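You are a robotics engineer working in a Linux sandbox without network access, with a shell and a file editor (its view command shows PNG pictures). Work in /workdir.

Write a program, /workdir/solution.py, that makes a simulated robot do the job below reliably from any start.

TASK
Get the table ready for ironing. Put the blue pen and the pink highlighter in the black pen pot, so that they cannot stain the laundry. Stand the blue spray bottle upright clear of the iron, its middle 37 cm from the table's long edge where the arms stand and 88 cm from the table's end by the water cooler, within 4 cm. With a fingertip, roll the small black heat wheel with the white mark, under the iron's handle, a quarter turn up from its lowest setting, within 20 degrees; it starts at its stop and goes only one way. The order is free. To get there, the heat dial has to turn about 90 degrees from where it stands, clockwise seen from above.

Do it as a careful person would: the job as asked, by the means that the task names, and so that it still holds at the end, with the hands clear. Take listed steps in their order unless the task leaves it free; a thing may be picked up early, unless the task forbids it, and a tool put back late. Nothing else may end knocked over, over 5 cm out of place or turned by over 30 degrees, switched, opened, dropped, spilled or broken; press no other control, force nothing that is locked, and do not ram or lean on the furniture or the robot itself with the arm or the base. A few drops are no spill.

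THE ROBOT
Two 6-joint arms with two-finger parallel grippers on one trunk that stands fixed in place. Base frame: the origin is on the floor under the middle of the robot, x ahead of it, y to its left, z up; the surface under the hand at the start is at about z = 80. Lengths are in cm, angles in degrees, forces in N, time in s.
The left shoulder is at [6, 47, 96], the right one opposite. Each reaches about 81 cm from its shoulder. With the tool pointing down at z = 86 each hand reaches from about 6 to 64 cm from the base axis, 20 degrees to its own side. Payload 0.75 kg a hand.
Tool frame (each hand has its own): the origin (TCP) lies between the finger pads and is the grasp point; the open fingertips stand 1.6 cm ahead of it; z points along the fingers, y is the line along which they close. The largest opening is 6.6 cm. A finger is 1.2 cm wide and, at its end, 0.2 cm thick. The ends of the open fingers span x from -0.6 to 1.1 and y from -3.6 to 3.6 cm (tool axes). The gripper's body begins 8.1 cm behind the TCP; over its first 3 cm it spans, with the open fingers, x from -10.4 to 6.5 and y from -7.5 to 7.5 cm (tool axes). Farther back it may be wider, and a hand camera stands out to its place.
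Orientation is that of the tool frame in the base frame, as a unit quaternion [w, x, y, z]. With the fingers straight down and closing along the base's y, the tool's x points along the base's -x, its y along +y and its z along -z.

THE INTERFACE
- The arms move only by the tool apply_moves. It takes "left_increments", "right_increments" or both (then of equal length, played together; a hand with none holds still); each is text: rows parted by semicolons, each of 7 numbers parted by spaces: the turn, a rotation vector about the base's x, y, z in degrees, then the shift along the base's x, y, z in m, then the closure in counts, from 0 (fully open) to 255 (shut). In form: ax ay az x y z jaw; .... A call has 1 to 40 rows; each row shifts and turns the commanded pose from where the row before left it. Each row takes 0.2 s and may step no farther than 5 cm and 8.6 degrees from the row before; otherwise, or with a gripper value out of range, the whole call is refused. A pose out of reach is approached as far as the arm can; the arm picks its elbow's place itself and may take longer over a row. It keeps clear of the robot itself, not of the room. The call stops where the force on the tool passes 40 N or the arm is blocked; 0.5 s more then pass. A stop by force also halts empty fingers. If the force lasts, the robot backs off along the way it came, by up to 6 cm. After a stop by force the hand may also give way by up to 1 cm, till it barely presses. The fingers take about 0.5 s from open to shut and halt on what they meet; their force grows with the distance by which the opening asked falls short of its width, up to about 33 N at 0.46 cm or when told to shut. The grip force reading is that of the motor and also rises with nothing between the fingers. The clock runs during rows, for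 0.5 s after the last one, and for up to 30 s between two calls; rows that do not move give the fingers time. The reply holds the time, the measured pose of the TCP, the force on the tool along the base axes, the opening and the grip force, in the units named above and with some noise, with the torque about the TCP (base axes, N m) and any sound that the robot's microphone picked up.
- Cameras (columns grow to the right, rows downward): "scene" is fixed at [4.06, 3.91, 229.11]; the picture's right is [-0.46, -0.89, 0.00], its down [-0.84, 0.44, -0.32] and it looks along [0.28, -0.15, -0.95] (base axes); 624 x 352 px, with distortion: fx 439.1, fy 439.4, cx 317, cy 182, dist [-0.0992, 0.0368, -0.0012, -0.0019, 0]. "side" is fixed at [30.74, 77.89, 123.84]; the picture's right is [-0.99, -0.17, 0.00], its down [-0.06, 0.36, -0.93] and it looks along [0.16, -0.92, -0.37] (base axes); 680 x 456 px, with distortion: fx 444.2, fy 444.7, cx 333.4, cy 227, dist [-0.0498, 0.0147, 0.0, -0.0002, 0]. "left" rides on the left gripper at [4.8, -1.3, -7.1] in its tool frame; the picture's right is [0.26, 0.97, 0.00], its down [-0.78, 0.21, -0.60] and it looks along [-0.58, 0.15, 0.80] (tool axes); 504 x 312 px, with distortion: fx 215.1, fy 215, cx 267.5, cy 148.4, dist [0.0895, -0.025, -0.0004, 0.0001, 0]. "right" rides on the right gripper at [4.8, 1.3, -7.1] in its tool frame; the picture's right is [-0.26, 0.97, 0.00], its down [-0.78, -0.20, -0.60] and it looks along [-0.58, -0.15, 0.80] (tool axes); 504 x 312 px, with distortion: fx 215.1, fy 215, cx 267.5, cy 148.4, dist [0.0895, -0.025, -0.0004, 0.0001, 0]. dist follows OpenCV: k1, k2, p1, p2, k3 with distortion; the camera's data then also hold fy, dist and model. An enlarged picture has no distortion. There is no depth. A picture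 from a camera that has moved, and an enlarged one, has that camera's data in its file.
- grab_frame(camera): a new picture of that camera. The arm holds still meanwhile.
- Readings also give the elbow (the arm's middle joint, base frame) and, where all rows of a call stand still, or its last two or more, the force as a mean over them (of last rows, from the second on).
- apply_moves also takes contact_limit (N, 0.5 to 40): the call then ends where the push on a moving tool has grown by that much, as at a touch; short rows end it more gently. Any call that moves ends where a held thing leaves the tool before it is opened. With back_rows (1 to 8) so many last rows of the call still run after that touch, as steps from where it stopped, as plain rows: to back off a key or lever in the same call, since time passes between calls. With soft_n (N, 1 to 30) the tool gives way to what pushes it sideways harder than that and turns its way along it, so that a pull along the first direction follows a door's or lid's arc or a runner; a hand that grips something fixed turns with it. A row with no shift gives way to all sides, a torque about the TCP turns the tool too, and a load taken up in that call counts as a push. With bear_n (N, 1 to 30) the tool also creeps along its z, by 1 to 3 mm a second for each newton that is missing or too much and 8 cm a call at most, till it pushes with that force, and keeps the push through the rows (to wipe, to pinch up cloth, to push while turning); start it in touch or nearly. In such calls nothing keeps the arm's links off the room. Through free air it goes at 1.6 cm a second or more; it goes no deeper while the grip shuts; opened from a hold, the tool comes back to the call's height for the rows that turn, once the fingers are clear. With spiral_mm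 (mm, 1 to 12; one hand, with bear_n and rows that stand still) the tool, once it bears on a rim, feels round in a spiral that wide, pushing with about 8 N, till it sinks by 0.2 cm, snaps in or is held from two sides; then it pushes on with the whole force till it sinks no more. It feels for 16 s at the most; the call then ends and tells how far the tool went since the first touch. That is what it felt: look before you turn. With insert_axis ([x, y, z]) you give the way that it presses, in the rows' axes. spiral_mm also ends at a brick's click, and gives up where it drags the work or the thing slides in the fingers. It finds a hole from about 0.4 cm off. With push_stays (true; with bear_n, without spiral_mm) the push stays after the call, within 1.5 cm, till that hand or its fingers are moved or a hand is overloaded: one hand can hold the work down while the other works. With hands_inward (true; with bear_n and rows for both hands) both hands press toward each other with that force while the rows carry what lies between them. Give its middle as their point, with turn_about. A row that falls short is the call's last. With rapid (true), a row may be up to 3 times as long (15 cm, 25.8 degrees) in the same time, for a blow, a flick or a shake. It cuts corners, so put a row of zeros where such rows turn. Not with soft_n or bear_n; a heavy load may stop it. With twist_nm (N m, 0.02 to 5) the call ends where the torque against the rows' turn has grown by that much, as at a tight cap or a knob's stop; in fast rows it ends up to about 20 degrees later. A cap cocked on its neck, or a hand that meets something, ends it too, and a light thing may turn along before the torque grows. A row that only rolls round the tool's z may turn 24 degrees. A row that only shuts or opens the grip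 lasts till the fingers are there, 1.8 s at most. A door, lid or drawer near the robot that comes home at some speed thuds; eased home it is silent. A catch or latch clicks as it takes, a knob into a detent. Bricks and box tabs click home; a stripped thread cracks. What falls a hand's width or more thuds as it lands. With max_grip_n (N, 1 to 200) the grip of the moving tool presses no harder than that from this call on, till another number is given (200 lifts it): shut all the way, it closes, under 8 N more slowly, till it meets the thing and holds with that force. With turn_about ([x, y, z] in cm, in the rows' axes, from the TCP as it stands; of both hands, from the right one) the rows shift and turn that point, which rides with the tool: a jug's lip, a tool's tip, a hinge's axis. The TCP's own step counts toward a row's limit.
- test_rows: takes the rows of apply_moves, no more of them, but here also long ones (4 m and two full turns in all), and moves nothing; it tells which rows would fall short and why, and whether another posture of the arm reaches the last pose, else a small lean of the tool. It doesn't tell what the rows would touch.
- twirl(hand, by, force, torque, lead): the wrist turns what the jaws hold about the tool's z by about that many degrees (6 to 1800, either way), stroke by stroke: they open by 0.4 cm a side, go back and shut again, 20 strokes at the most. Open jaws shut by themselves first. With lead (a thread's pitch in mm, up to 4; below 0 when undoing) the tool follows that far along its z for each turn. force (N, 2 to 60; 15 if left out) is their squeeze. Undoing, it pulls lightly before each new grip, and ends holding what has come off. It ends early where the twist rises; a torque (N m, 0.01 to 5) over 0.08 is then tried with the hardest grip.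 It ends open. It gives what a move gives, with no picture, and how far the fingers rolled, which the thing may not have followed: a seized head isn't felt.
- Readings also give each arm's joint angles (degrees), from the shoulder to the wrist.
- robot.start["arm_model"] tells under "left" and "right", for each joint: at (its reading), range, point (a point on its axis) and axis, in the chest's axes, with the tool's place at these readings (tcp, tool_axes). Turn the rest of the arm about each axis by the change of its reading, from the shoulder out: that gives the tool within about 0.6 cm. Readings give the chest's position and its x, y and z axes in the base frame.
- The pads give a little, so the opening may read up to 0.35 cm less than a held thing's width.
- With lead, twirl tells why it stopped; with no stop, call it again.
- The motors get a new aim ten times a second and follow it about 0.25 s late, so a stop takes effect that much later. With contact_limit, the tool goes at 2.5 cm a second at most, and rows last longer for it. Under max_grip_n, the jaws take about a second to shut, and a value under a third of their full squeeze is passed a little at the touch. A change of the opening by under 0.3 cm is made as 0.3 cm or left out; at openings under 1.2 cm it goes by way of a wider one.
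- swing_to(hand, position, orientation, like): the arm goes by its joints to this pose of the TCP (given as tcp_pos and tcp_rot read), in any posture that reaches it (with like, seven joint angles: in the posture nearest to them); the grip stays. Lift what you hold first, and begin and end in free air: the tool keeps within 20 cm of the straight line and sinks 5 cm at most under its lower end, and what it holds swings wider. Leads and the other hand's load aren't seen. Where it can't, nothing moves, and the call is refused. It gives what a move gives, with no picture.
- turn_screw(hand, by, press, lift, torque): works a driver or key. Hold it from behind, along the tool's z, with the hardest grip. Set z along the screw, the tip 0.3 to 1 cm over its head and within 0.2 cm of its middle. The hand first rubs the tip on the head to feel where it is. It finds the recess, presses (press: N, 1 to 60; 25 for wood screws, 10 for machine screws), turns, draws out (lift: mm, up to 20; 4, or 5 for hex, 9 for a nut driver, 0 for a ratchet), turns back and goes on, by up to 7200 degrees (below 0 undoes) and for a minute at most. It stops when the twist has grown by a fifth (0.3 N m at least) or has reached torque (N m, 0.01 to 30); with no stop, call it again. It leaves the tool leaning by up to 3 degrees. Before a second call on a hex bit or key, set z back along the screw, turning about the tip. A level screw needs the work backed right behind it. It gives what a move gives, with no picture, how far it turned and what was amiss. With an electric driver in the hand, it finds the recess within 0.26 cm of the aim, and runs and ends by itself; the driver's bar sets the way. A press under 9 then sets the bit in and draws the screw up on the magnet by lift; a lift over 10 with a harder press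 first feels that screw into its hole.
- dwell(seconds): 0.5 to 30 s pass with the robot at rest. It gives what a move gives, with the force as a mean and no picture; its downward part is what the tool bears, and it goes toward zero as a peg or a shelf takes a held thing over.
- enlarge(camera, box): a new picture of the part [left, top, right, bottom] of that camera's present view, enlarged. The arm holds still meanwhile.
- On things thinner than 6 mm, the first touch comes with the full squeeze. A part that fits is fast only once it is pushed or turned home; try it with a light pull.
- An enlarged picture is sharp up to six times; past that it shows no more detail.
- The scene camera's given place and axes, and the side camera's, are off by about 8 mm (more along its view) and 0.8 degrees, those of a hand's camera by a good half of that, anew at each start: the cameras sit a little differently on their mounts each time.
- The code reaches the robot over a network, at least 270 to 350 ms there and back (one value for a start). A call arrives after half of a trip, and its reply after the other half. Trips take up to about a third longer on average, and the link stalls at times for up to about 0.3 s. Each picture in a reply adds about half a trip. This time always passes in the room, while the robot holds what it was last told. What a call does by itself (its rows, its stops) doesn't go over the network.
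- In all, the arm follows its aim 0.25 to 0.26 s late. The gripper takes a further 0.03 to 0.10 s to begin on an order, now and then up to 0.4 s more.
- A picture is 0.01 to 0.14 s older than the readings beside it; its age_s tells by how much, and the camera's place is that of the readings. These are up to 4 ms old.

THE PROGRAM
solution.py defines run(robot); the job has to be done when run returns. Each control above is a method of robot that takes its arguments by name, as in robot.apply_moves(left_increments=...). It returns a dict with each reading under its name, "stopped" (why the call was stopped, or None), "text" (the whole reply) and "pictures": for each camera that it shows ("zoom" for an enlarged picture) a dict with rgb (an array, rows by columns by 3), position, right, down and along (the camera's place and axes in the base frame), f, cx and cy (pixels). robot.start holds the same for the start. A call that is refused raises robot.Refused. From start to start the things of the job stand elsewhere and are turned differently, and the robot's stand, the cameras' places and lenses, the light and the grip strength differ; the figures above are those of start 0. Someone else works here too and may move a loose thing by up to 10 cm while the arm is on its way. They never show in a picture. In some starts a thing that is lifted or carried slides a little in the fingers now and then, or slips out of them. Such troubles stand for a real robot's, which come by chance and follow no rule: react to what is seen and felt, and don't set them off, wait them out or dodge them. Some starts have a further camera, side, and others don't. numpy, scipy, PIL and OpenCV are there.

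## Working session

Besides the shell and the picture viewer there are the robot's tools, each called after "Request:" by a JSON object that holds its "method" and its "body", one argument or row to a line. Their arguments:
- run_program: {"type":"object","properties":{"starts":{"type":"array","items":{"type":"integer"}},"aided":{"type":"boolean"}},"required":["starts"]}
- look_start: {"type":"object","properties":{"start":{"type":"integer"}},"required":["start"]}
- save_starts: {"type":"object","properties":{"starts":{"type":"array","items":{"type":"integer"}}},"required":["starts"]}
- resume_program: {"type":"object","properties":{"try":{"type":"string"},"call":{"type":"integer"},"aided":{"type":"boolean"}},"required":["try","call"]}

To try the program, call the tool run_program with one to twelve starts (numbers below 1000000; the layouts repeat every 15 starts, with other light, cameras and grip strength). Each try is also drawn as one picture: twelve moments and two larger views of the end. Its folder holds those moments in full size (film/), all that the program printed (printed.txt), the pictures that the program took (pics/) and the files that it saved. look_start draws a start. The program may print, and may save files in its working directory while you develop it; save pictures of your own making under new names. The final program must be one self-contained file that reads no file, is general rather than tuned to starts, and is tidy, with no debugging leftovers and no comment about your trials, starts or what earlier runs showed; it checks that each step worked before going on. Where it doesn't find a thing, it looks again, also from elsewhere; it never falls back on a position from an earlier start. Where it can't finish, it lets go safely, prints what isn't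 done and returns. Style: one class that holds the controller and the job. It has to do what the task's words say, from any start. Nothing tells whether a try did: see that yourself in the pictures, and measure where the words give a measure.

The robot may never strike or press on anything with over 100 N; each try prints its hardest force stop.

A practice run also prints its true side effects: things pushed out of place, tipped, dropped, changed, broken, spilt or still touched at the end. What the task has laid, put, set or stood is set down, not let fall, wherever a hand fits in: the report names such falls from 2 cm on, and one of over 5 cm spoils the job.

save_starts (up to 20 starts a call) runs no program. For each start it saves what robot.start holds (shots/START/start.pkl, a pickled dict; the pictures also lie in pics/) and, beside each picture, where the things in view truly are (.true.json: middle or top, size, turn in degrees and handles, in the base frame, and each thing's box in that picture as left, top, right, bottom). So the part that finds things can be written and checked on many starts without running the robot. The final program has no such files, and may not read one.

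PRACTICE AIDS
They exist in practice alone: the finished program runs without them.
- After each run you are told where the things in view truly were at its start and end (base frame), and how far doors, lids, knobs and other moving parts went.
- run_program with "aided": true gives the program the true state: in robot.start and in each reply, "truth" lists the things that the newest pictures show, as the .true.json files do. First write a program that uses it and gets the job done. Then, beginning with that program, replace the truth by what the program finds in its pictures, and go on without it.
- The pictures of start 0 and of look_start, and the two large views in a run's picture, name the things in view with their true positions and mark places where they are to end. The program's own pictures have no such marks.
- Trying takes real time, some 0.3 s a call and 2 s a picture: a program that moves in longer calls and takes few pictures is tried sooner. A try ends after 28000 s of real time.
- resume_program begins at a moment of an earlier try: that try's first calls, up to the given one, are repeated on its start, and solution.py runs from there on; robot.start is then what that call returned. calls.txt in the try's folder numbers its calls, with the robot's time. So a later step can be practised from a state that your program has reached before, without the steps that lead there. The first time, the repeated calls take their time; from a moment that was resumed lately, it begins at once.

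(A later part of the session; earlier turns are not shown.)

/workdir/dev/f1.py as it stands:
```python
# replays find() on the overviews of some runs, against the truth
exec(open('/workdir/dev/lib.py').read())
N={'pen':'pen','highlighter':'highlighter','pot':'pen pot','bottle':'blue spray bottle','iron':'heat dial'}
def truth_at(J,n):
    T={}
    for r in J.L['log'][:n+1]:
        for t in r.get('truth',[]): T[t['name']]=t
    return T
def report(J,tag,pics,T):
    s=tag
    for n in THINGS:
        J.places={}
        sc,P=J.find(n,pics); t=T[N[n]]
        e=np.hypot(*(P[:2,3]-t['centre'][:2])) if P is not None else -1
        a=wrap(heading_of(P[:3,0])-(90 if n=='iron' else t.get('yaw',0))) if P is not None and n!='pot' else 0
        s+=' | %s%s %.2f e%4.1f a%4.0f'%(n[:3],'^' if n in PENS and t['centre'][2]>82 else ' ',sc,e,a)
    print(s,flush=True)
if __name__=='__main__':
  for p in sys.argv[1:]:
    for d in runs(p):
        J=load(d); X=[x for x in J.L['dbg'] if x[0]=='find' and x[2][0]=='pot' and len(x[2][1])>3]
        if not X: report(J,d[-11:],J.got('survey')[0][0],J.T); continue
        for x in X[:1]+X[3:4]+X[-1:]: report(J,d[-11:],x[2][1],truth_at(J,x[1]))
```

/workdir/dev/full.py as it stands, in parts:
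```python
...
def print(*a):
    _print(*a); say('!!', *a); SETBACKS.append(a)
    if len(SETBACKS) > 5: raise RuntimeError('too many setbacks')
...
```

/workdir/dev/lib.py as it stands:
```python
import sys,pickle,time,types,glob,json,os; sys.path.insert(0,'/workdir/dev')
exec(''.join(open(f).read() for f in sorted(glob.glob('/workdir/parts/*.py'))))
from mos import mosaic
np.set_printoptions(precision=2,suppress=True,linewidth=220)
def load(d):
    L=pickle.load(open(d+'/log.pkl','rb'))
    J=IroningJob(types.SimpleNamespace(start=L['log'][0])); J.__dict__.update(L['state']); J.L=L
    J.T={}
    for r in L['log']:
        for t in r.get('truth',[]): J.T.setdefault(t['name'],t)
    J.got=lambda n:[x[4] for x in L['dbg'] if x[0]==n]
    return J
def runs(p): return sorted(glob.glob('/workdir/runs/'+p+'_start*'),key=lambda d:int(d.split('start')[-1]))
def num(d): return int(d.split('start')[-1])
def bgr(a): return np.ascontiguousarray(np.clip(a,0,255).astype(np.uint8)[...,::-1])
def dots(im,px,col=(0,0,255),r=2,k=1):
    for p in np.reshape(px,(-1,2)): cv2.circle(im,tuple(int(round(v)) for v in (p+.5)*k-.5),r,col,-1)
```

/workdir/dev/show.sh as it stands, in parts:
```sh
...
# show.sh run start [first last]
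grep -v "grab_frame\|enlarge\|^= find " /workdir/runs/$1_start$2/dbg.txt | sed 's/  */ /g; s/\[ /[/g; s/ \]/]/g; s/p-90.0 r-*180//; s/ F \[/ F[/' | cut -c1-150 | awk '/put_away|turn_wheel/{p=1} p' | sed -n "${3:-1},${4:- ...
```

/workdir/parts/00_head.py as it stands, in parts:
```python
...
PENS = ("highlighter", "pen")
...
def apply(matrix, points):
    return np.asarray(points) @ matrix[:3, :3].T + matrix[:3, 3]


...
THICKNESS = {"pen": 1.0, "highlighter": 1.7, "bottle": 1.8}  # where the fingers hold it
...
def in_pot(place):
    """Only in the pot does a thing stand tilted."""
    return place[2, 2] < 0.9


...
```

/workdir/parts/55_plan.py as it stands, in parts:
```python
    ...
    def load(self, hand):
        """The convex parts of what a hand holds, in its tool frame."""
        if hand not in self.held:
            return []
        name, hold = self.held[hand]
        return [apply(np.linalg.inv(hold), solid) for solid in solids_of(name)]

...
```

```bash
cd /workdir && cat > dev/ar.sh <<'E'
#!/bin/bash
# ar.sh run start firstcall lastcall
grep -v "grab_frame\|enlarge\|^= find " /workdir/runs/$1_start$2/dbg.txt | sed 's/  */ /g; s/\[ /[/g; s/ \]/]/g; s/p-90.0 r-*180//; s/ F \[/ F[/; s/ tool \[[^]]*\]//' | cut -c1-150 | awk -v a=$3 -v b=$4 '/^ #[0-9]+/{n=substr($1,2)+0} n>=a && n<=b'
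E
chmod +x dev/ar.sh; dev/ar.sh 021 7 160 226; echo =====; dev/ar.sh 021 6 54 76
```

```text
 #162 t365 l rows1 <33.47 14.80 84.32 h-4 p70.2 r-178> F[-4 8 3] w 3.99 0 q [58 18 112 -30 41 -107] 
 #163 t366 l rows1 <33.48 14.57 84.38 h-5 p70.1 r-179> F[-5 10 3] w 3.99 0 q [58 18 112 -30 40 -107] 
> lower left <33.61 14.51 81.62 h-6 p70.0 r180> 
 #164 t370 l rows15 <33.81 14.20 81.68 h-6 p69.1 r179> F[-3 0 15] w 4.07 1 q [59 22 113 -34 36 -102] 
 #165 t371 l rows1 <33.81 14.20 81.67 h-6 p69.1 r180> F[-2 1 11] w 4.07 2 q [59 22 113 -34 36 -102] 
 #166 t374 l rows7 <33.97 14.57 81.65 h-6 p69.1 r180> F[-1 5 11] w 1.06 33 q [58 22 113 -34 36 -102] 
 * moved pen [37.8 14.4 80.5 -5. 0. 0.] -> [38. 14.7 80.6 -5. 9. 0.]
 #167 t377 l rows9 <33.36 14.52 87.65 h-4 p71.2 r-177> F[1 0 -10] w 1.03 33 q [58 15 110 -26 47 -112] 
 ~ in hand pen [37.3 14.5 86.5] off [-0.44 0.47 0.17] yaw -6.0 tilt 10.0 exp 2
 #168 t378 l rows3 <33.86 14.43 89.67 h-5 p69.3 r-179> F[1 0 -9] w 1.03 33 q [58 13 109 -27 48 -111] 
 ~ in hand pen [37.9 14.4 88.6] off [-0.39 0.43 0.09] yaw -5.0 tilt 10.0 exp 0
> set_down left <bound method IroningJob.goal_places of <<run_path>.IroningJ 
> travel left <43.75 -1.56 104.98 h-24 p30.9 r0> 
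 #169 t386 l rows33 <44.04 -1.94 106.46 h-22 p33.6 r0> F[-2 4 2] w 1.03 33 q [64 26 70 -52 48 66] 
 ~ in hand pen [43.6 -1.4 101.7] off [-0.57 0.57 -0.15] yaw 159.0 tilt 76.0 exp 77
= disturbed [44.52 -1.9 87.51] pot -> False 1.3s
= bring left <function IroningJob.set_down.<locals>.places at 0x7f5957b03 -> <44.52 -1.90 87.51 h156 p-10.0 r-0> 1.9s
 #172 t390 l rows1 <43.96 -1.74 103.28 h-23 p32.3 r1> F[7 -15 2] w 1.03 33 q [64 26 76 -59 42 73] 
 ~ in hand pen [43.7 -1.1 98.6] off [-0.53 0.65 -0.09] yaw 154.0 tilt 77.0 exp 79
 #173 t391 l rows1 <43.77 -1.81 104.25 h-24 p31.0 r0> F[8 -20 0] w 1.03 33 q [64 25 78 -60 41 74] 
 ~ in hand pen [43.5 -1.3 99.5] off [-0.59 0.62 -0.15] yaw 157.0 tilt 78.0 exp 80
 #174 t392 l rows1 <43.58 -1.63 105.03 h-25 p30.7 r-0> F[6 -17 -2] w 1.03 33 q [64 24 78 -59 41 74] 
 ~ in hand pen [43.4 -1.1 100.3] off [-0.51 0.71 -0.14] yaw 160.0 tilt 78.0 exp 80
> lower left <43.75 -1.56 92.18 h-24 p30.9 r0> 
 #175 t399 l rows28 <43.69 -0.92 101.50 h-24 p28.5 r-2> F[-1 -1 9] w 0.87 33 q [64 24 85 -72 37 89] 
 ~ in hand pen [43.4 -0.4 96.8] off [-0.74 0.84 -0.13] yaw 166.0 tilt 82.0 exp 82
 #176 t405 l rows28 <43.78 -0.91 101.46 h-24 p27.7 r-2> F[0 -1 10] w 0.87 33 q [64 24 85 -74 36 91] 
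 ~ in hand pen [43.5 -0.4 96.8] off [-0.79 0.87 -0.1] yaw 167.0 tilt 82.0 exp 83
 #177 t407 l rows2 <43.40 -1.69 103.02 h-25 p32.6 r0> F[-6 15 -3] w 0.87 33 q [64 25 79 -59 40 73] 
 ~ in hand pen [42.8 -0.9 98.4] off [-0.81 0.87 -0.02] yaw 156.0 tilt 80.0 exp 78
 * moved highlighter [45.6 -3.5 86.3 21. 68. 0.] -> [45.3 -3.1 86.3 29. 68. 0.]
 #178 t408 l rows2 <43.89 -1.60 104.55 h-23 p31.6 r0> F[-4 13 -4] w 0.87 33 q [64 25 77 -59 42 73] 
 ~ in hand pen [43.4 -0.8 99.9] off [-0.78 0.89 -0.06] yaw 156.0 tilt 81.0 exp 79
> travel left <43.57 -1.66 104.98 h-96 p30.9 r0> 
 #179 t413 l rows18 <43.35 -1.66 106.29 h-97 p30.0 r-1> F[-2 0 4] w 0.87 33 q [40 31 64 53 61 -72] 
 ~ in hand pen [43.2 -1.1 102.] off [-0.04 0.98 0.3] yaw 89.0 tilt 82.0 exp 81
= disturbed [43.48 -2.5 87.51] pot -> False 1.3s
= bring left <function IroningJob.set_down.<locals>.places at 0x7f5957b03 -> <43.48 -2.50 87.51 h84 p-10.0 r-0> 1.7s
 #182 t417 l rows1 <43.73 -1.66 104.87 h-96 p30.7 r-1> F[3 -1 5] w 0.87 33 q [40 32 65 53 60 -73] 
 ~ in hand pen [43.6 -1. 100.5] off [-0.05 1.02 0.22] yaw 87.0 tilt 82.0 exp 80
> lower left <43.57 -1.66 92.18 h-96 p30.9 r0> 
 #183 t423 l rows28 <43.90 -1.73 101.00 h-96 p30.2 r-0> F[6 -4 9] w 0.87 33 q [40 33 70 57 56 -80] 
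 ~ in hand pen [43.8 -1. 96.7] off [-0.03 1.14 0.28] yaw 87.0 tilt 81.0 exp 81
 #184 t430 l rows28 <44.05 -1.60 96.78 h-95 p31.2 r-0> F[1 1 6] w 0.87 33 q [40 36 74 60 53 -86] 
 ~ in hand pen [44.1 0.8 93.5] off [0.1 2.73 1.31] yaw 86.0 tilt 67.0 exp 80
 * moved pot [44.1 -3.4 84.9 -84. 0. 0.] -> [44.4 -0.3 86.2 -83. 32. 0.]
 * moved highlighter [45.3 -3.1 86.3 29. 68. 0.] -> [44.3 2.2 86.4 61. 105. 0.]
 #185 t435 l rows20 <44.18 -1.89 95.28 h-94 p29.7 r0> F[-1 1 12] w 0.87 33 q [40 37 75 64 51 -91] 
 ~ in hand pen [44.3 0.9 92.4] off [0.13 3.25 1.7] yaw 86.0 tilt 64.0 exp 81
 * moved pot [44.4 -0.3 86.2 -83. 32. 0.] -> [44.5 0.1 86.2 -83. 36. 0.]
 * moved highlighter [44.3 2.2 86.4 61. 105. 0.] -> [44.4 2.8 86.1 55. 121. 0.]
 #186 t439 l rows16 <44.35 -2.02 93.43 h-94 p29.4 r1> F[7 -5 16] w 0.87 33 q [40 39 76 67 50 -95] 
 ~ in hand pen [44.5 1.2 91.3] off [0.11 3.7 2.45] yaw 86.0 tilt 58.0 exp 81
 * moved pot [44.5 0.1 86.2 -83. 36. 0.] -> [44.5 -0.8 86.1 -84. 27. 0.]
 * moved highlighter [44.4 2.8 86.1 55. 121. 0.] -> [44.4 1.9 86.4 49. 114. 0.]
 #187 t442 l rows10 <44.38 -2.16 93.37 h-93 p28.8 r2> F[2 -2 20] w 0.87 33 q [40 39 76 68 50 -96] 
 ~ in hand pen [44.6 1. 91.3] off [0.14 3.69 2.51] yaw 86.0 tilt 59.0 exp 82
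= disturbed [43.48 -2.5 87.51] pot -> False 1.4s
 #190 t447 l rows7 <44.31 -2.28 93.29 h-94 p28.7 r2> F[1 -2 18] w 2.51 1 q [40 39 76 68 49 -97] 
 * moved pen [44.6 1. 91.3 86. 59. 0.] -> [46.2 10.6 80.5 70. 179. 0.]
 * moved pot [44.5 -0.9 86.1 -84. 26. 0.] -> [44.9 -0.9 86.1 -83. 25. 0.]
 * moved highlighter [44.5 1.8 86.4 48. 113. 0.] -> [45. 1.7 86.5 42. 110. 0.]
 #191 t449 l rows8 <43.73 -1.61 94.44 h-97 p32.5 r-3> F[-1 -2 -8] w 2.47 0 q [40 38 74 60 53 -86] 
 * moved pot [44.9 -0.9 86.1 -83. 25. 0.] -> [44. -3.5 84.9 -87. 0. 0.]
 * moved highlighter [45. 1.7 86.5 42. 110. 0.] -> [42.6 -4.8 86.2 -57. 83. 0.]
 #192 t452 l rows6 <44.60 -2.30 100.38 h-94 p29.2 r2> F[8 -6 -5] w 2.47 0 q [40 34 70 59 54 -83] 
 * moved highlighter [42.6 -4.8 86.2 -57. 83. 0.] -> [44.1 -3.6 85.9 -28. 72. 0.]
> observe 
> travel left <28.10 62.49 112.00 h35 p90.0 r0> 
 #193 t459 l rows33 <28.66 62.65 114.71 h88 p87.8 r56> F[11 6 6] w 2.47 0 q [-32 -14 89 -6 106 2] 
= find_in_pot highlighter [pic:scene, pic:scene, pic:scene, pic:scene, pic:scene ..7] -> [5.74, <45.61 -3.97 85.60 h156 p-32.7 r-0>] 0.1s
> put_away pen 
= plan pen -> [left, <4.53 -0.00 1.64 h180 p80.0 r180>, False] 1.6s
> take left pen <4.53 -0.00 1.64 h180 p80.0 r180> 
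> travel left <48.72 15.18 90.64 h-111 p80.0 r180> 
 #201 t474 l rows21 <48.03 15.15 91.02 h-115 p81.2 r175> F[0 -1 5] w 6.61 0 q [35 37 64 4 79 106] 
> confirm left pen 
= disturbed [47.1 10.95 80.] None -> False 1.5s
= handfit pen 0.37 [-0.7 0.16]
 #205 t479 l rows4 <48.59 15.10 84.74 h-112 p80.3 r179> F[3 -3 6] w 6.61 0 q [35 41 69 6 70 104] 
> confirm left pen 
= disturbed [46.95 11.01 80.] None -> False 1.6s
= handfit pen 0.36 [-0.63 -0.03]
> lower left <48.60 15.23 81.64 h-111 p80.0 r180> 
 #209 t487 l rows16 <48.70 15.18 81.63 h-109 p80.1 r-179> F[2 -1 10] w 4.07 2 q [35 44 71 6 64 103] 
 #210 t488 l rows1 <48.67 15.19 81.63 h-109 p80.1 r-179> F[1 -1 4] w 3.99 0 q [35 44 71 6 64 103] 
 #211 t491 l rows7 <48.61 15.23 81.61 h-110 p80.2 r-180> F[-4 3 3] w 0.8 33 q [35 44 71 6 65 103] 
 #212 t493 l rows9 <48.12 15.41 87.22 h-126 p80.2 r165> F[1 0 -9] w 0.8 32 q [35 40 66 6 76 104] 
 ~ in hand pen [45.6 10.8 86.1] off [-0.85 -0.4 0.02] yaw 69.0 tilt 176.0 exp 0
 #213 t495 l rows3 <48.68 15.13 89.64 h-112 p80.2 r179> F[0 0 -8] w 0.8 33 q [35 38 65 5 76 105] 
 ~ in hand pen [46.3 10.5 88.6] off [-0.78 -0.39 0.08] yaw 69.0 tilt 179.0 exp 0
> set_down left <bound method IroningJob.goal_places of <<run_path>.IroningJ 
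> travel left <46.87 -2.12 104.70 h-24 p30.0 r-0> 
 #214 t501 l rows25 <47.40 -2.33 107.53 h-28 p30.7 r-2> F[-1 1 4] w 0.8 33 q [59 27 67 -48 39 59] 
 ~ in hand pen [46.4 -1.5 102.] off [-0.42 0.69 -0.9] yaw -22.0 tilt 111.0 exp 69
= disturbed [46.82 -2.1 87.09] pot -> False 1.4s
= bring left <function IroningJob.set_down.<locals>.places at 0x7f5942126 -> <46.82 -2.10 87.09 h156 p-20.2 r180> 1.7s
 #217 t505 l rows2 <46.97 -2.13 104.54 h-24 p30.7 r-0> F[2 0 4] w 0.8 32 q [60 28 71 -56 40 68] 
 ~ in hand pen [46. -1.2 99.] off [-0.43 0.7 -0.91] yaw -23.0 tilt 111.0 exp 69
> lower left <46.87 -2.12 91.90 h-24 p30.0 r-0> 
 #218 t512 l rows28 <46.96 -1.86 99.22 h-23 p30.8 r0> F[0 -3 6] w 0.8 33 q [61 31 77 -66 36 81] 
 ~ in hand pen [45.9 -0.9 93.7] off [-0.52 0.72 -0.89] yaw -22.0 tilt 112.0 exp 69
 * moved pot [44. -3.5 84.9 -87. 0. 0.] -> [44. -3.2 84.9 -88. 0. 0.]
 * moved highlighter [44.1 -3.6 85.9 -28. 72. 0.] -> [44.2 -3.3 85.9 -28. 72. 0.]
 #219 t518 l rows28 <47.12 -1.73 92.53 h-22 p29.9 r0> F[0 -3 9] w 0.8 34 q [61 36 82 -82 33 100] 
 ~ in hand pen [46. -0.6 87.] off [-0.65 0.9 -0.89] yaw -23.0 tilt 112.0 exp 70
 * moved pot [44. -3.2 84.9 -88. 0. 0.] -> [44.3 -2.9 84.9 -86. 0. 0.]
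 * moved highlighter [44.2 -3.3 85.9 -28. 72. 0.] -> [44.5 -3. 85.9 -25. 71. 0.]
 #220 t521 l rows8 <47.10 -1.75 92.51 h-22 p29.9 r1> F[0 0 8] w 0.8 33 q [61 36 82 -82 33 100] 
 ~ in hand pen [46. -0.6 87.] off [-0.65 0.92 -0.87] yaw -23.0 tilt 113.0 exp 70
 #221 t523 l rows8 <47.16 -1.82 92.47 h-23 p29.5 r0> F[0 0 11] w 0.8 33 q [61 37 82 -84 33 101] 
 ~ in hand pen [46. -0.7 87.] off [-0.73 0.9 -0.83] yaw -23.0 tilt 113.0 exp 70
= disturbed [46.82 -2.1 87.09] pot -> False 1.3s
 #224 t529 l rows7 <47.16 -1.81 92.40 h-23 p29.5 r0> F[-1 2 -1] w 2.51 0 q [61 37 82 -83 33 101] 
 * moved pen [46. -0.7 87. -23. 113. 0.] -> [46. -1.8 86.6 -37. 120. 0.]
 * moved highlighter [44.5 -2.9 85.9 -25. 71. 0.] -> [44.5 -3.1 85.9 -28. 73. 0.]
 #225 t532 l rows8 <46.73 -1.85 95.05 h-22 p33.2 r2> F[1 -1 -9] w 2.51 0 q [61 34 79 -68 35 84] 
 #226 t534 l rows5 <47.31 -2.07 99.43 h-23 p29.4 r1> F[6 -7 -6] w 2.51 0 q [61 32 77 -69 36 83] 
> observe 
> travel left <28.10 62.49 112.00 h35 p90.0 r0> 
=====
 #55 t128 l rows3 <54.74 0.08 98.03 h-75 p14.9 r-0> F[-17 13 0] w 6.6 0 q [32 42 70 95 39 -106] 
> confirm left bottle 
= disturbed [55.9 -4.6 80.] bottle -> False 1.8s
 #58 t133 l rows3 <56.06 -4.44 96.85 h-75 p15.6 r0> F[-20 16 3] w 6.6 0 q [36 51 55 87 36 -96] 
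 #59 t136 l rows7 <56.15 -4.54 96.90 h-75 p15.5 r1> F[-3 3 4] w 1.8 31 q [36 51 54 87 36 -96] 
 * moved bottle [56. -5. 86.9 -90. 0. 0.] -> [56.4 -5.2 87. -78. 1. 0.]
 #60 t137 l rows5 <56.43 -4.55 98.09 h-75 p18.0 r-1> F[-7 4 -9] w 1.8 32 q [36 51 51 78 37 -85] 
 ~ in hand bottle [56.3 -4.8 88.1] off [0.33 -0.58 -0.01] yaw -78.0 tilt 2.0 exp 3
 #61 t139 l rows4 <56.37 -4.74 100.30 h-75 p15.9 r1> F[10 -10 -10] w 1.8 32 q [36 50 50 79 37 -87] 
 ~ in hand bottle [56.6 -5.3 90.3] off [0.25 -0.63 0.] yaw -78.0 tilt 1.0 exp 0
> set_down left <bound method IroningJob.goal_places of <<run_path>.IroningJ 
> carry_upright left <64.87 27.97 101.40 h0 p15.5 r1> 
 #62 t145 l rows23 <65.43 26.88 103.76 h-0 p12.9 r5> F[19 -9 -5] w 1.8 32 q [26 24 91 72 -29 -65] 
 ~ in hand bottle [66.5 26.8 94.] off [0.62 -0.71 0.22] yaw -4.0 tilt 6.0 exp 4
= disturbed [64.86 27.97 80.] None -> False 1.4s
= bring left <function IroningJob.set_down.<locals>.places at 0x7f8d2d4d0 -> <64.86 27.97 80.00 h-0 > 2.2s
 #65 t149 l rows2 <64.80 28.15 101.70 h1 p15.4 r1> F[18 -11 -7] w 1.8 32 q [26 24 94 72 -30 -60] 
 ~ in hand bottle [65.5 27.5 91.9] off [0.69 -0.69 0.21] yaw -2.0 tilt 2.0 exp 0
> lower left <64.87 27.97 96.90 h0 p15.5 r1> 
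 #66 t154 l rows21 <64.38 28.22 97.64 h0 p13.8 r-0> F[3 -2 4] w 1.8 32 q [26 27 98 56 -34 -42] 
 ~ in hand bottle [65.3 27.4 87.8] off [0.63 -0.63 0.15] yaw -2.0 tilt 3.0 exp 2
 #67 t157 l rows9 <64.43 28.20 96.83 h0 p12.9 r-0> F[-1 0 10] w 1.8 32 q [26 28 99 53 -36 -38] 
 ~ in hand bottle [65.3 27.4 87.] off [0.42 -0.61 0.17] yaw -2.0 tilt 3.0 exp 3
 #68 t159 l rows7 <64.39 28.37 95.96 h1 p13.8 r-0> F[1 0 6] w 6.6 0 q [26 29 99 54 -36 -39] 
 * moved bottle [65.3 27.4 87. -2. 3. 0.] -> [65.6 27.3 86.9 -2. 0. 0.]
 #69 t162 l rows8 <64.49 28.49 100.18 h2 p15.6 r1> F[0 -1 -9] w 6.6 0 q [26 24 96 68 -31 -56] 
 #70 t163 l rows3 <64.55 28.22 102.94 h0 p14.0 r-0> F[0 0 -9] w 6.6 0 q [26 22 95 70 -29 -57] 
> observe 
> travel left <28.13 62.50 112.00 h35 p90.0 r0> 
 #71 t165 l rows19 <63.66 33.72 114.72 h-12 p11.4 r-9> F[10 -4 -4] w 6.6 0 q [13 8 93 80 -3 -69] 
 #72 t167 l rows18 <63.62 33.87 115.00 h-13 p11.3 r-9> F[13 -4 -4] w 6.6 0 q [13 8 93 82 -2 -71] 
 #73 t168 l rows18 <63.58 34.05 115.14 h-13 p11.3 r-9> F[15 -4 -5] w 6.6 0 q [12 8 93 83 -1 -71] 
!! Setback: the left hand does not get to its place
> put_away highlighter 
= plan highlighter -> [right, <4.62 -0.00 1.62 h180 p70.0 r180>, False] 0.1s
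> take right highlighter <4.62 -0.00 1.62 h180 p70.0 r180> 
> travel right <37.16 -10.33 90.62 h13 p70.0 r180> 
 #74 t178 r rows40 <39.20 -13.34 92.06 h7 p71.6 r-175> F[0 0 5] w 6.6 0 q [49 18 95 -12 55 -120] 
 #75 t179 r rows2 <36.99 -10.56 90.74 h12 p71.5 r179> F[-2 -4 4] w 6.6 0 q [53 20 95 -12 53 -126] 
> confirm right highlighter 
= disturbed [41.65 -9.25 80.] None -> False 1.8s
= handfit highlighter 0.59 [0.44 0.1]
```

```bash
cd /workdir && dev/ar.sh 021 13 54 70; echo ...; dev/ar.sh 021 13 106 118; echo =====; dev/ar.sh 021 14 116 132; echo ====; dev/ar.sh 021 8 135 154
```

```text
 #58 t125 l rows29 <53.55 3.44 99.26 h-74 p14.2 r0> F[-5 3 3] w 6.6 0 q [30 35 81 99 43 -109] 
> confirm left bottle 
= disturbed [56.25 -4.85 80.] bottle -> False 1.6s
 #61 t129 l rows3 <54.98 -0.14 98.02 h-74 p15.5 r-0> F[-17 12 2] w 6.6 0 q [33 41 70 94 40 -102] 
> confirm left bottle 
= disturbed [56.25 -4.85 80.] bottle -> False 1.6s
 #64 t133 l rows3 <56.30 -4.75 96.86 h-74 p15.2 r0> F[-18 15 4] w 6.6 0 q [36 50 55 88 36 -93] 
 #65 t136 l rows7 <56.31 -4.80 96.84 h-74 p15.1 r0> F[-16 13 3] w 1.86 33 q [36 51 55 88 36 -93] 
 * moved bottle [56. -5. 86.9 -90. 0. 0.] -> [56.2 -5.1 86.9 -79. 0. 0.]
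 #66 t138 l rows5 <56.63 -4.85 97.94 h-74 p17.2 r-1> F[-3 2 -8] w 1.86 33 q [36 51 52 80 36 -82] 
 ~ in hand bottle [56.2 -4.9 88.] off [-0.12 -0.29 -0.01] yaw -79.0 tilt 2.0 exp 2
 #67 t140 l rows4 <56.49 -4.96 101.58 h-74 p14.8 r0> F[4 -3 1] w 0.0 25 q [36 48 50 79 37 -82] STOP nd): the held thing left the tool; the commanded p
 ~ in hand bottle [56.7 -5.9 86.9] off [0.15 -0.85 -4.74] yaw -72.0 tilt 0.0 exp 0
!! Setback: the bottle slipped out of the fingers
> recover 
 #68 t142 l rows7 <56.49 -4.96 101.60 h-73 p14.6 r0> F[-5 3 0] w 1.5 0 q [36 48 50 79 37 -81] 
 #69 t145 l rows8 <56.85 -5.03 107.45 h-73 p15.4 r-1> F[-10 6 -6] w 1.5 0 q [36 48 39 64 41 -62] 
> observe 
> travel left <28.11 62.50 112.00 h35 p90.0 r0> 
 #70 t150 l rows24 <28.44 62.95 114.75 h29 p88.6 r-4> F[10 6 8] w 1.5 0 q [-36 -15 89 2 105 2] 
> put_away bottle 
= plan bottle -> [left, <0.30 0.00 17.10 h180 p15.0 r0>, False] 1.9s
> take left bottle <0.30 0.00 17.10 h180 p15.0 r0> 
> travel left <54.07 2.70 99.43 h-72 p15.0 r-0> 
...
 #109 t228 r rows40 <47.31 -32.50 96.92 h5 p76.5 r-139> F[0 0 5] w 6.6 0 q [21 9 98 -3 61 -119] 
 #110 t232 r rows14 <42.90 -16.96 90.89 h26 p71.8 r180> F[-2 -2 6] w 6.6 0 q [41 17 99 -5 47 -160] 
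> confirm right highlighter 
= disturbed [46.95 -14.7 80.] None -> False 1.7s
= handfit highlighter 0.65 [-0.09 0.05]
 #114 t236 r rows4 <42.67 -16.69 84.73 h27 p69.6 r180> F[3 2 6] w 6.6 0 q [41 22 105 -8 34 -158] 
 * moved highlighter [46.6 -14.7 80.8 -153. 0. 0.] -> [42.3 -11.2 80.8 -165. 91. 0.]
> confirm right highlighter 
= disturbed [46.93 -14.66 80.] None -> True 0.2s
!! Setback: something has been moved
> recover 
 #117 t240 r rows7 <42.59 -16.70 84.54 h27 p69.7 r180> F[2 1 6] w 6.6 0 q [41 22 105 -8 33 -158] 
 #118 t242 r rows8 <42.37 -17.00 89.43 h25 p71.9 r177> F[1 -1 -9] w 6.6 0 q [41 18 101 -6 44 -159] 
=====
 #121 t258 l rows14 <49.37 32.66 90.88 h-92 p61.2 r179> F[4 0 7] w 6.6 0 q [6 23 93 33 67 80] 
> confirm left pen 
= disturbed [49.35 27.25 80.] None -> False 1.7s
= handfit pen 0.43 [-0.49 -0.41]
 #125 t263 l rows4 <49.85 32.07 84.47 h-92 p59.7 r180> F[4 1 6] w 6.6 0 q [6 30 96 38 59 73] 
 * moved pen [49.6 26.9 80.5 89. 0. 0.] -> [46.4 30.9 80.5 90. 4. 0.]
> confirm left pen 
 * moved pen [46.4 30.9 80.5 90. 4. 0.] -> [45.2 32. 80.6 90. 54. 0.]
= disturbed [49.76 27.24 80.] None -> False 1.6s
= handfit pen 0.39 [5.08 4.53]
!! Setback: the pen is no longer where it was seen
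> recover 
 #129 t268 l rows7 <49.73 32.09 84.28 h-92 p59.7 r179> F[0 2 5] w 6.6 0 q [6 30 96 38 59 73] 
 #130 t271 l rows8 <49.22 32.17 89.32 h-96 p59.8 r175> F[-1 0 -10] w 6.6 0 q [6 25 93 34 67 80] 
 #131 t272 l rows3 <49.83 32.17 91.20 h-92 p59.9 r179> F[-1 0 -10] w 6.6 0 q [6 23 92 34 67 81] 
> observe 
> travel left <28.14 62.49 112.00 h35 p90.0 r0> 
 #132 t276 l rows14 <29.23 62.36 113.16 h-99 p86.2 r-133> F[4 1 -5] w 6.6 0 q [-36 -12 90 4 106 -2] 
= find_in_pot highlighter [pic:scene, pic:scene, pic:scene, pic:scene, pic:scene ..6] -> [4.16, <46.60 13.56 85.60 h-124 p-32.7 r180>] 0.1s
> put_away pen 
= plan pen -> [left, <4.82 -0.00 1.62 h180 p70.0 r180>, False] 0.3s
> take left pen <4.82 -0.00 1.62 h180 p70.0 r180> 
> travel left <45.00 37.32 90.62 h-90 p70.0 r180> 
====
 #137 t296 r rows16 <38.63 -32.70 81.97 h7 p70.1 r-179> F[2 2 7] w 4.7 0 q [27 10 133 -20 22 -140] 
 #138 t298 r rows8 <38.64 -32.69 81.69 h6 p69.8 r-179> F[-4 -2 14] w 4.7 0 q [27 10 133 -22 21 -139] 
 #139 t300 r rows1 <38.63 -32.69 81.69 h7 p69.9 r-179> F[6 4 7] w 4.74 1 q [27 10 133 -21 21 -140] 
 #140 t302 r rows7 <38.55 -32.78 81.71 h7 p70.1 r-178> F[2 -1 5] w 1.55 33 q [27 10 134 -21 21 -140] 
 #141 t305 r rows9 <38.29 -33.02 88.57 h4 p71.3 r179> F[0 0 -10] w 1.55 33 q [27 -1 129 -12 37 -150] 
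 ~ in hand highlighter [42.2 -32.6 87.6] off [-0.91 0.03 -0.02] yaw -174.0 tilt 1.0 exp 1
 #142 t306 r rows2 <38.52 -32.74 89.76 h7 p70.3 r-179> F[0 0 -10] w 1.55 33 q [27 -2 128 -11 38 -151] 
 ~ in hand highlighter [42.5 -32.2 88.9] off [-0.85 0.08 0.01] yaw -174.0 tilt 0.0 exp 0
> set_down right <bound method IroningJob.goal_places of <<run_path>.IroningJ 
> travel right <39.50 12.69 104.33 h35 p30.0 r-0> 
 #143 t314 r rows29 <40.15 12.80 104.79 h34 p32.8 r-1> F[-3 -11 0] w 1.55 33 q [68 42 47 -39 49 47] 
 ~ in hand highlighter [39.5 12.6 99.9] off [-0.48 -0.01 0.03] yaw 40.0 tilt 77.0 exp 77
= disturbed [40.17 13.18 86.46] pot -> False 1.4s
= bring right <function IroningJob.set_down.<locals>.places at 0x7fb9ff921 -> <40.17 13.18 86.46 h-144 p-10.1 r-0> 2.0s
 #146 t317 r rows1 <39.54 13.00 101.41 h34 p32.5 r-2> F[11 26 1] w 1.55 33 q [68 41 54 -44 44 53] 
 ~ in hand highlighter [38.9 12.7 96.6] off [-0.53 -0.08 0.11] yaw 44.0 tilt 77.0 exp 77
 #147 t318 r rows2 <39.44 12.76 104.13 h35 p30.0 r-0> F[6 15 -2] w 1.55 32 q [68 39 55 -45 43 54] 
 ~ in hand highlighter [38.9 12.6 99.2] off [-0.54 -0.14 -0.] yaw 39.0 tilt 79.0 exp 80
> lower right <39.50 12.69 91.53 h35 p30.0 r-0> 
 #148 t325 r rows28 <39.36 12.55 100.60 h37 p27.2 r1> F[4 11 8] w 1.55 33 q [68 38 64 -57 35 68] 
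 ~ in hand highlighter [38.8 12.6 95.7] off [-0.69 -0.16 0.02] yaw 32.0 tilt 80.0 exp 83
 #149 t331 r rows28 <39.13 12.38 92.04 h37 p28.3 r2> F[1 1 5] w 1.55 33 q [68 44 71 -73 30 88] 
 * moved pen [41.1 12.3 86.3 93. 63. 0.] -> [40.5 12.4 86.3 101. 61. 0.]
 * moved pot [40.9 12.8 84.9 -137. 0. 0.] -> [40.1 12.9 84.9 -131. 0. 0.]
 ~ in hand highlighter [38.3 12.4 87.1] off [-0.85 -0.18 -0.02] yaw 29.0 tilt 79.0 exp 81
 #150 t334 r rows8 <39.17 12.54 91.43 h37 p27.2 r2> F[0 0 11] w 1.55 33 q [68 44 71 -78 30 93] 
 ~ in hand highlighter [38.4 12.6 86.5] off [-0.87 -0.19 -0.01] yaw 29.0 tilt 79.0 exp 82
= disturbed [40.17 13.18 86.46] pot -> False 1.5s
 #153 t339 r rows7 <39.14 12.58 91.43 h37 p27.2 r2> F[0 0 0] w 3.15 0 q [68 44 71 -77 30 93] 
 * moved pen [40.4 12.4 86.3 101. 61. 0.] -> [41.1 12.5 86.3 102. 56. 0.]
 * moved highlighter [38.4 12.6 86.5 29. 79. 0.] -> [39.8 13.7 86. 32. 59. 0.]
 #154 t342 r rows8 <38.99 12.49 94.01 h37 p30.5 r0> F[2 3 -6] w 3.15 0 q [68 42 68 -62 33 75] 
```

```bash
cd /workdir && cat > dev/an2.py <<'E'
# aiming errors at the pot and descent speeds
exec(open('/workdir/dev/f1.py').read().split("if __name__")[0])
for p in sys.argv[1:]:
  for d in runs(p):
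    J=load(d); D=J.L['dbg']; L=J.L['log']; s=d[-7:]
    for x in D:
        if x[0]=='bring' and in_pot(x[4]):
            pot=[y for y in D if y[0]=='find' and y[2][0]=='pot' and len(y[2][1])>3 and y[1]<=x[1]][-1][4][1][:3,3]
            n=x[1]+1
            while not L[n]['args'].get('bear_n'): n+=1
            T0=truth_at(J,n-1); name=[k for k in PENS if T0[k]['centre'][2]>93][0]; c=apply(x[4],[0,0,THICKNESS[name]/2])
            s+=' | %s %s'%(x[2][0][0],name[:3]); z=T0[name]['centre'][2]
            for m in range(n-1,n+5):
                if m>=n and not L[m]['args'].get('bear_n'): break
                T=truth_at(J,m); e=(np.array(T[name]['centre'])-T0['pen pot']['centre'])[:2]-(c-pot)[:2]
                s+=' %.1f@%.0f'%(np.linalg.norm(e),T[name]['centre'][2]-c[2])
    print(s)
E
python dev/an2.py 020 021; for f in runs/02[01]_*/dbg.txt; do awk -v f=$f '/^> travel/{t=$0;c=0;next} /^ +#[0-9]+ t/{ if(t!=""){c++; match($0,/q \[.*\]/); q[c]=substr($0,RSTART,RLENGTH) " " $4}; next} /^[>=!]|grab/{ if(t!="" && c>1 && q[1] !~ /rows40/) print substr(f,6,11),substr(t,10,50),q[1],q[2],q[3]; t=""}' $f; done | sed 's/  */ /g' | cut -c1-170 | head -40
```

```text
_start0 | l hig 1.0@12 1.2@7 1.4@-0 1.4@-0 | l pen 1.1@13 1.4@5 1.6@-0
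_start1 | r hig 0.5@13 0.3@7 0.5@-0 | l pen 0.2@12 0.4@6 0.4@-0 0.4@-0 0.4@-0
_start2 | r hig 0.1@13 0.3@5 0.3@-0 | l pen 0.4@12 0.4@6 0.3@-0
_start3 | l hig 0.8@12 1.1@4 1.3@0 1.3@0 | l pen 1.1@13 1.4@5 1.6@-0
_start4 | r hig 0.3@13 0.6@7 0.6@3 0.3@-0 | l pen 0.3@13 0.5@5 0.7@-0
_start5 | r hig 0.4@13 0.5@5 0.6@-0 | l pen 0.3@12 0.5@4 0.3@-0
_start6 | r hig 0.1@12 0.2@7 0.5@0 0.6@-0 | l pen 0.5@13 0.5@7 0.7@-0
_start7 | r hig 0.6@13 0.9@8 0.9@2 0.9@-0 | l pen 0.8@13 1.5@9 1.5@9 | l pen 1.3@13 1.4@9 3.1@6 3.3@5 3.6@4 3.5@4 | l pen 0.7@12 1.0@6 1.3@-0 1.3@-0 1.2@-0
_start8 | l pen 0.2@13 0.2@7 0.3@-0 | r hig 0.3@13 0.4@9 0.9@0 0.7@-0
_start9 | r hig 0.1@12 0.3@7 0.3@-0 | l pen 0.5@13 0.5@7 0.5@-0
start10 | r hig 0.1@13 0.3@8 0.3@-0 | l pen 0.1@13 0.2@8 0.5@0
start11 | r hig 0.3@13 0.5@8 0.4@1 0.5@-0 | l pen 0.3@13 0.3@7 0.4@-0
start12 | l hig 0.2@12 0.2@8 0.3@-0 | l pen 0.3@13 0.5@6 0.5@-0
start13 | r hig 0.2@13 0.2@8 0.3@0 | l pen 0.5@13 0.6@5 0.6@-0
start14 | r hig 0.0@13 0.4@7 0.5@0 0.5@-0 | l pen 0.7@12 1.0@6 1.2@-0 1.2@-0 1.1@-0
021_start13 left <28.11 62.50 112.00 h35 p90.0 r0> q [ 14 10 90 73 -2 -59] rows20 q [ 14 10 91 74 -2 -60] rows18 q [-38 -15 92 3 104 1] rows18
021_start6/ left <28.13 62.50 112.00 h35 p90.0 r0> q [ 13 8 93 80 -3 -69] rows19 q [ 13 8 93 82 -2 -71] rows18 q [ 12 8 93 83 -1 -71] rows18
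```

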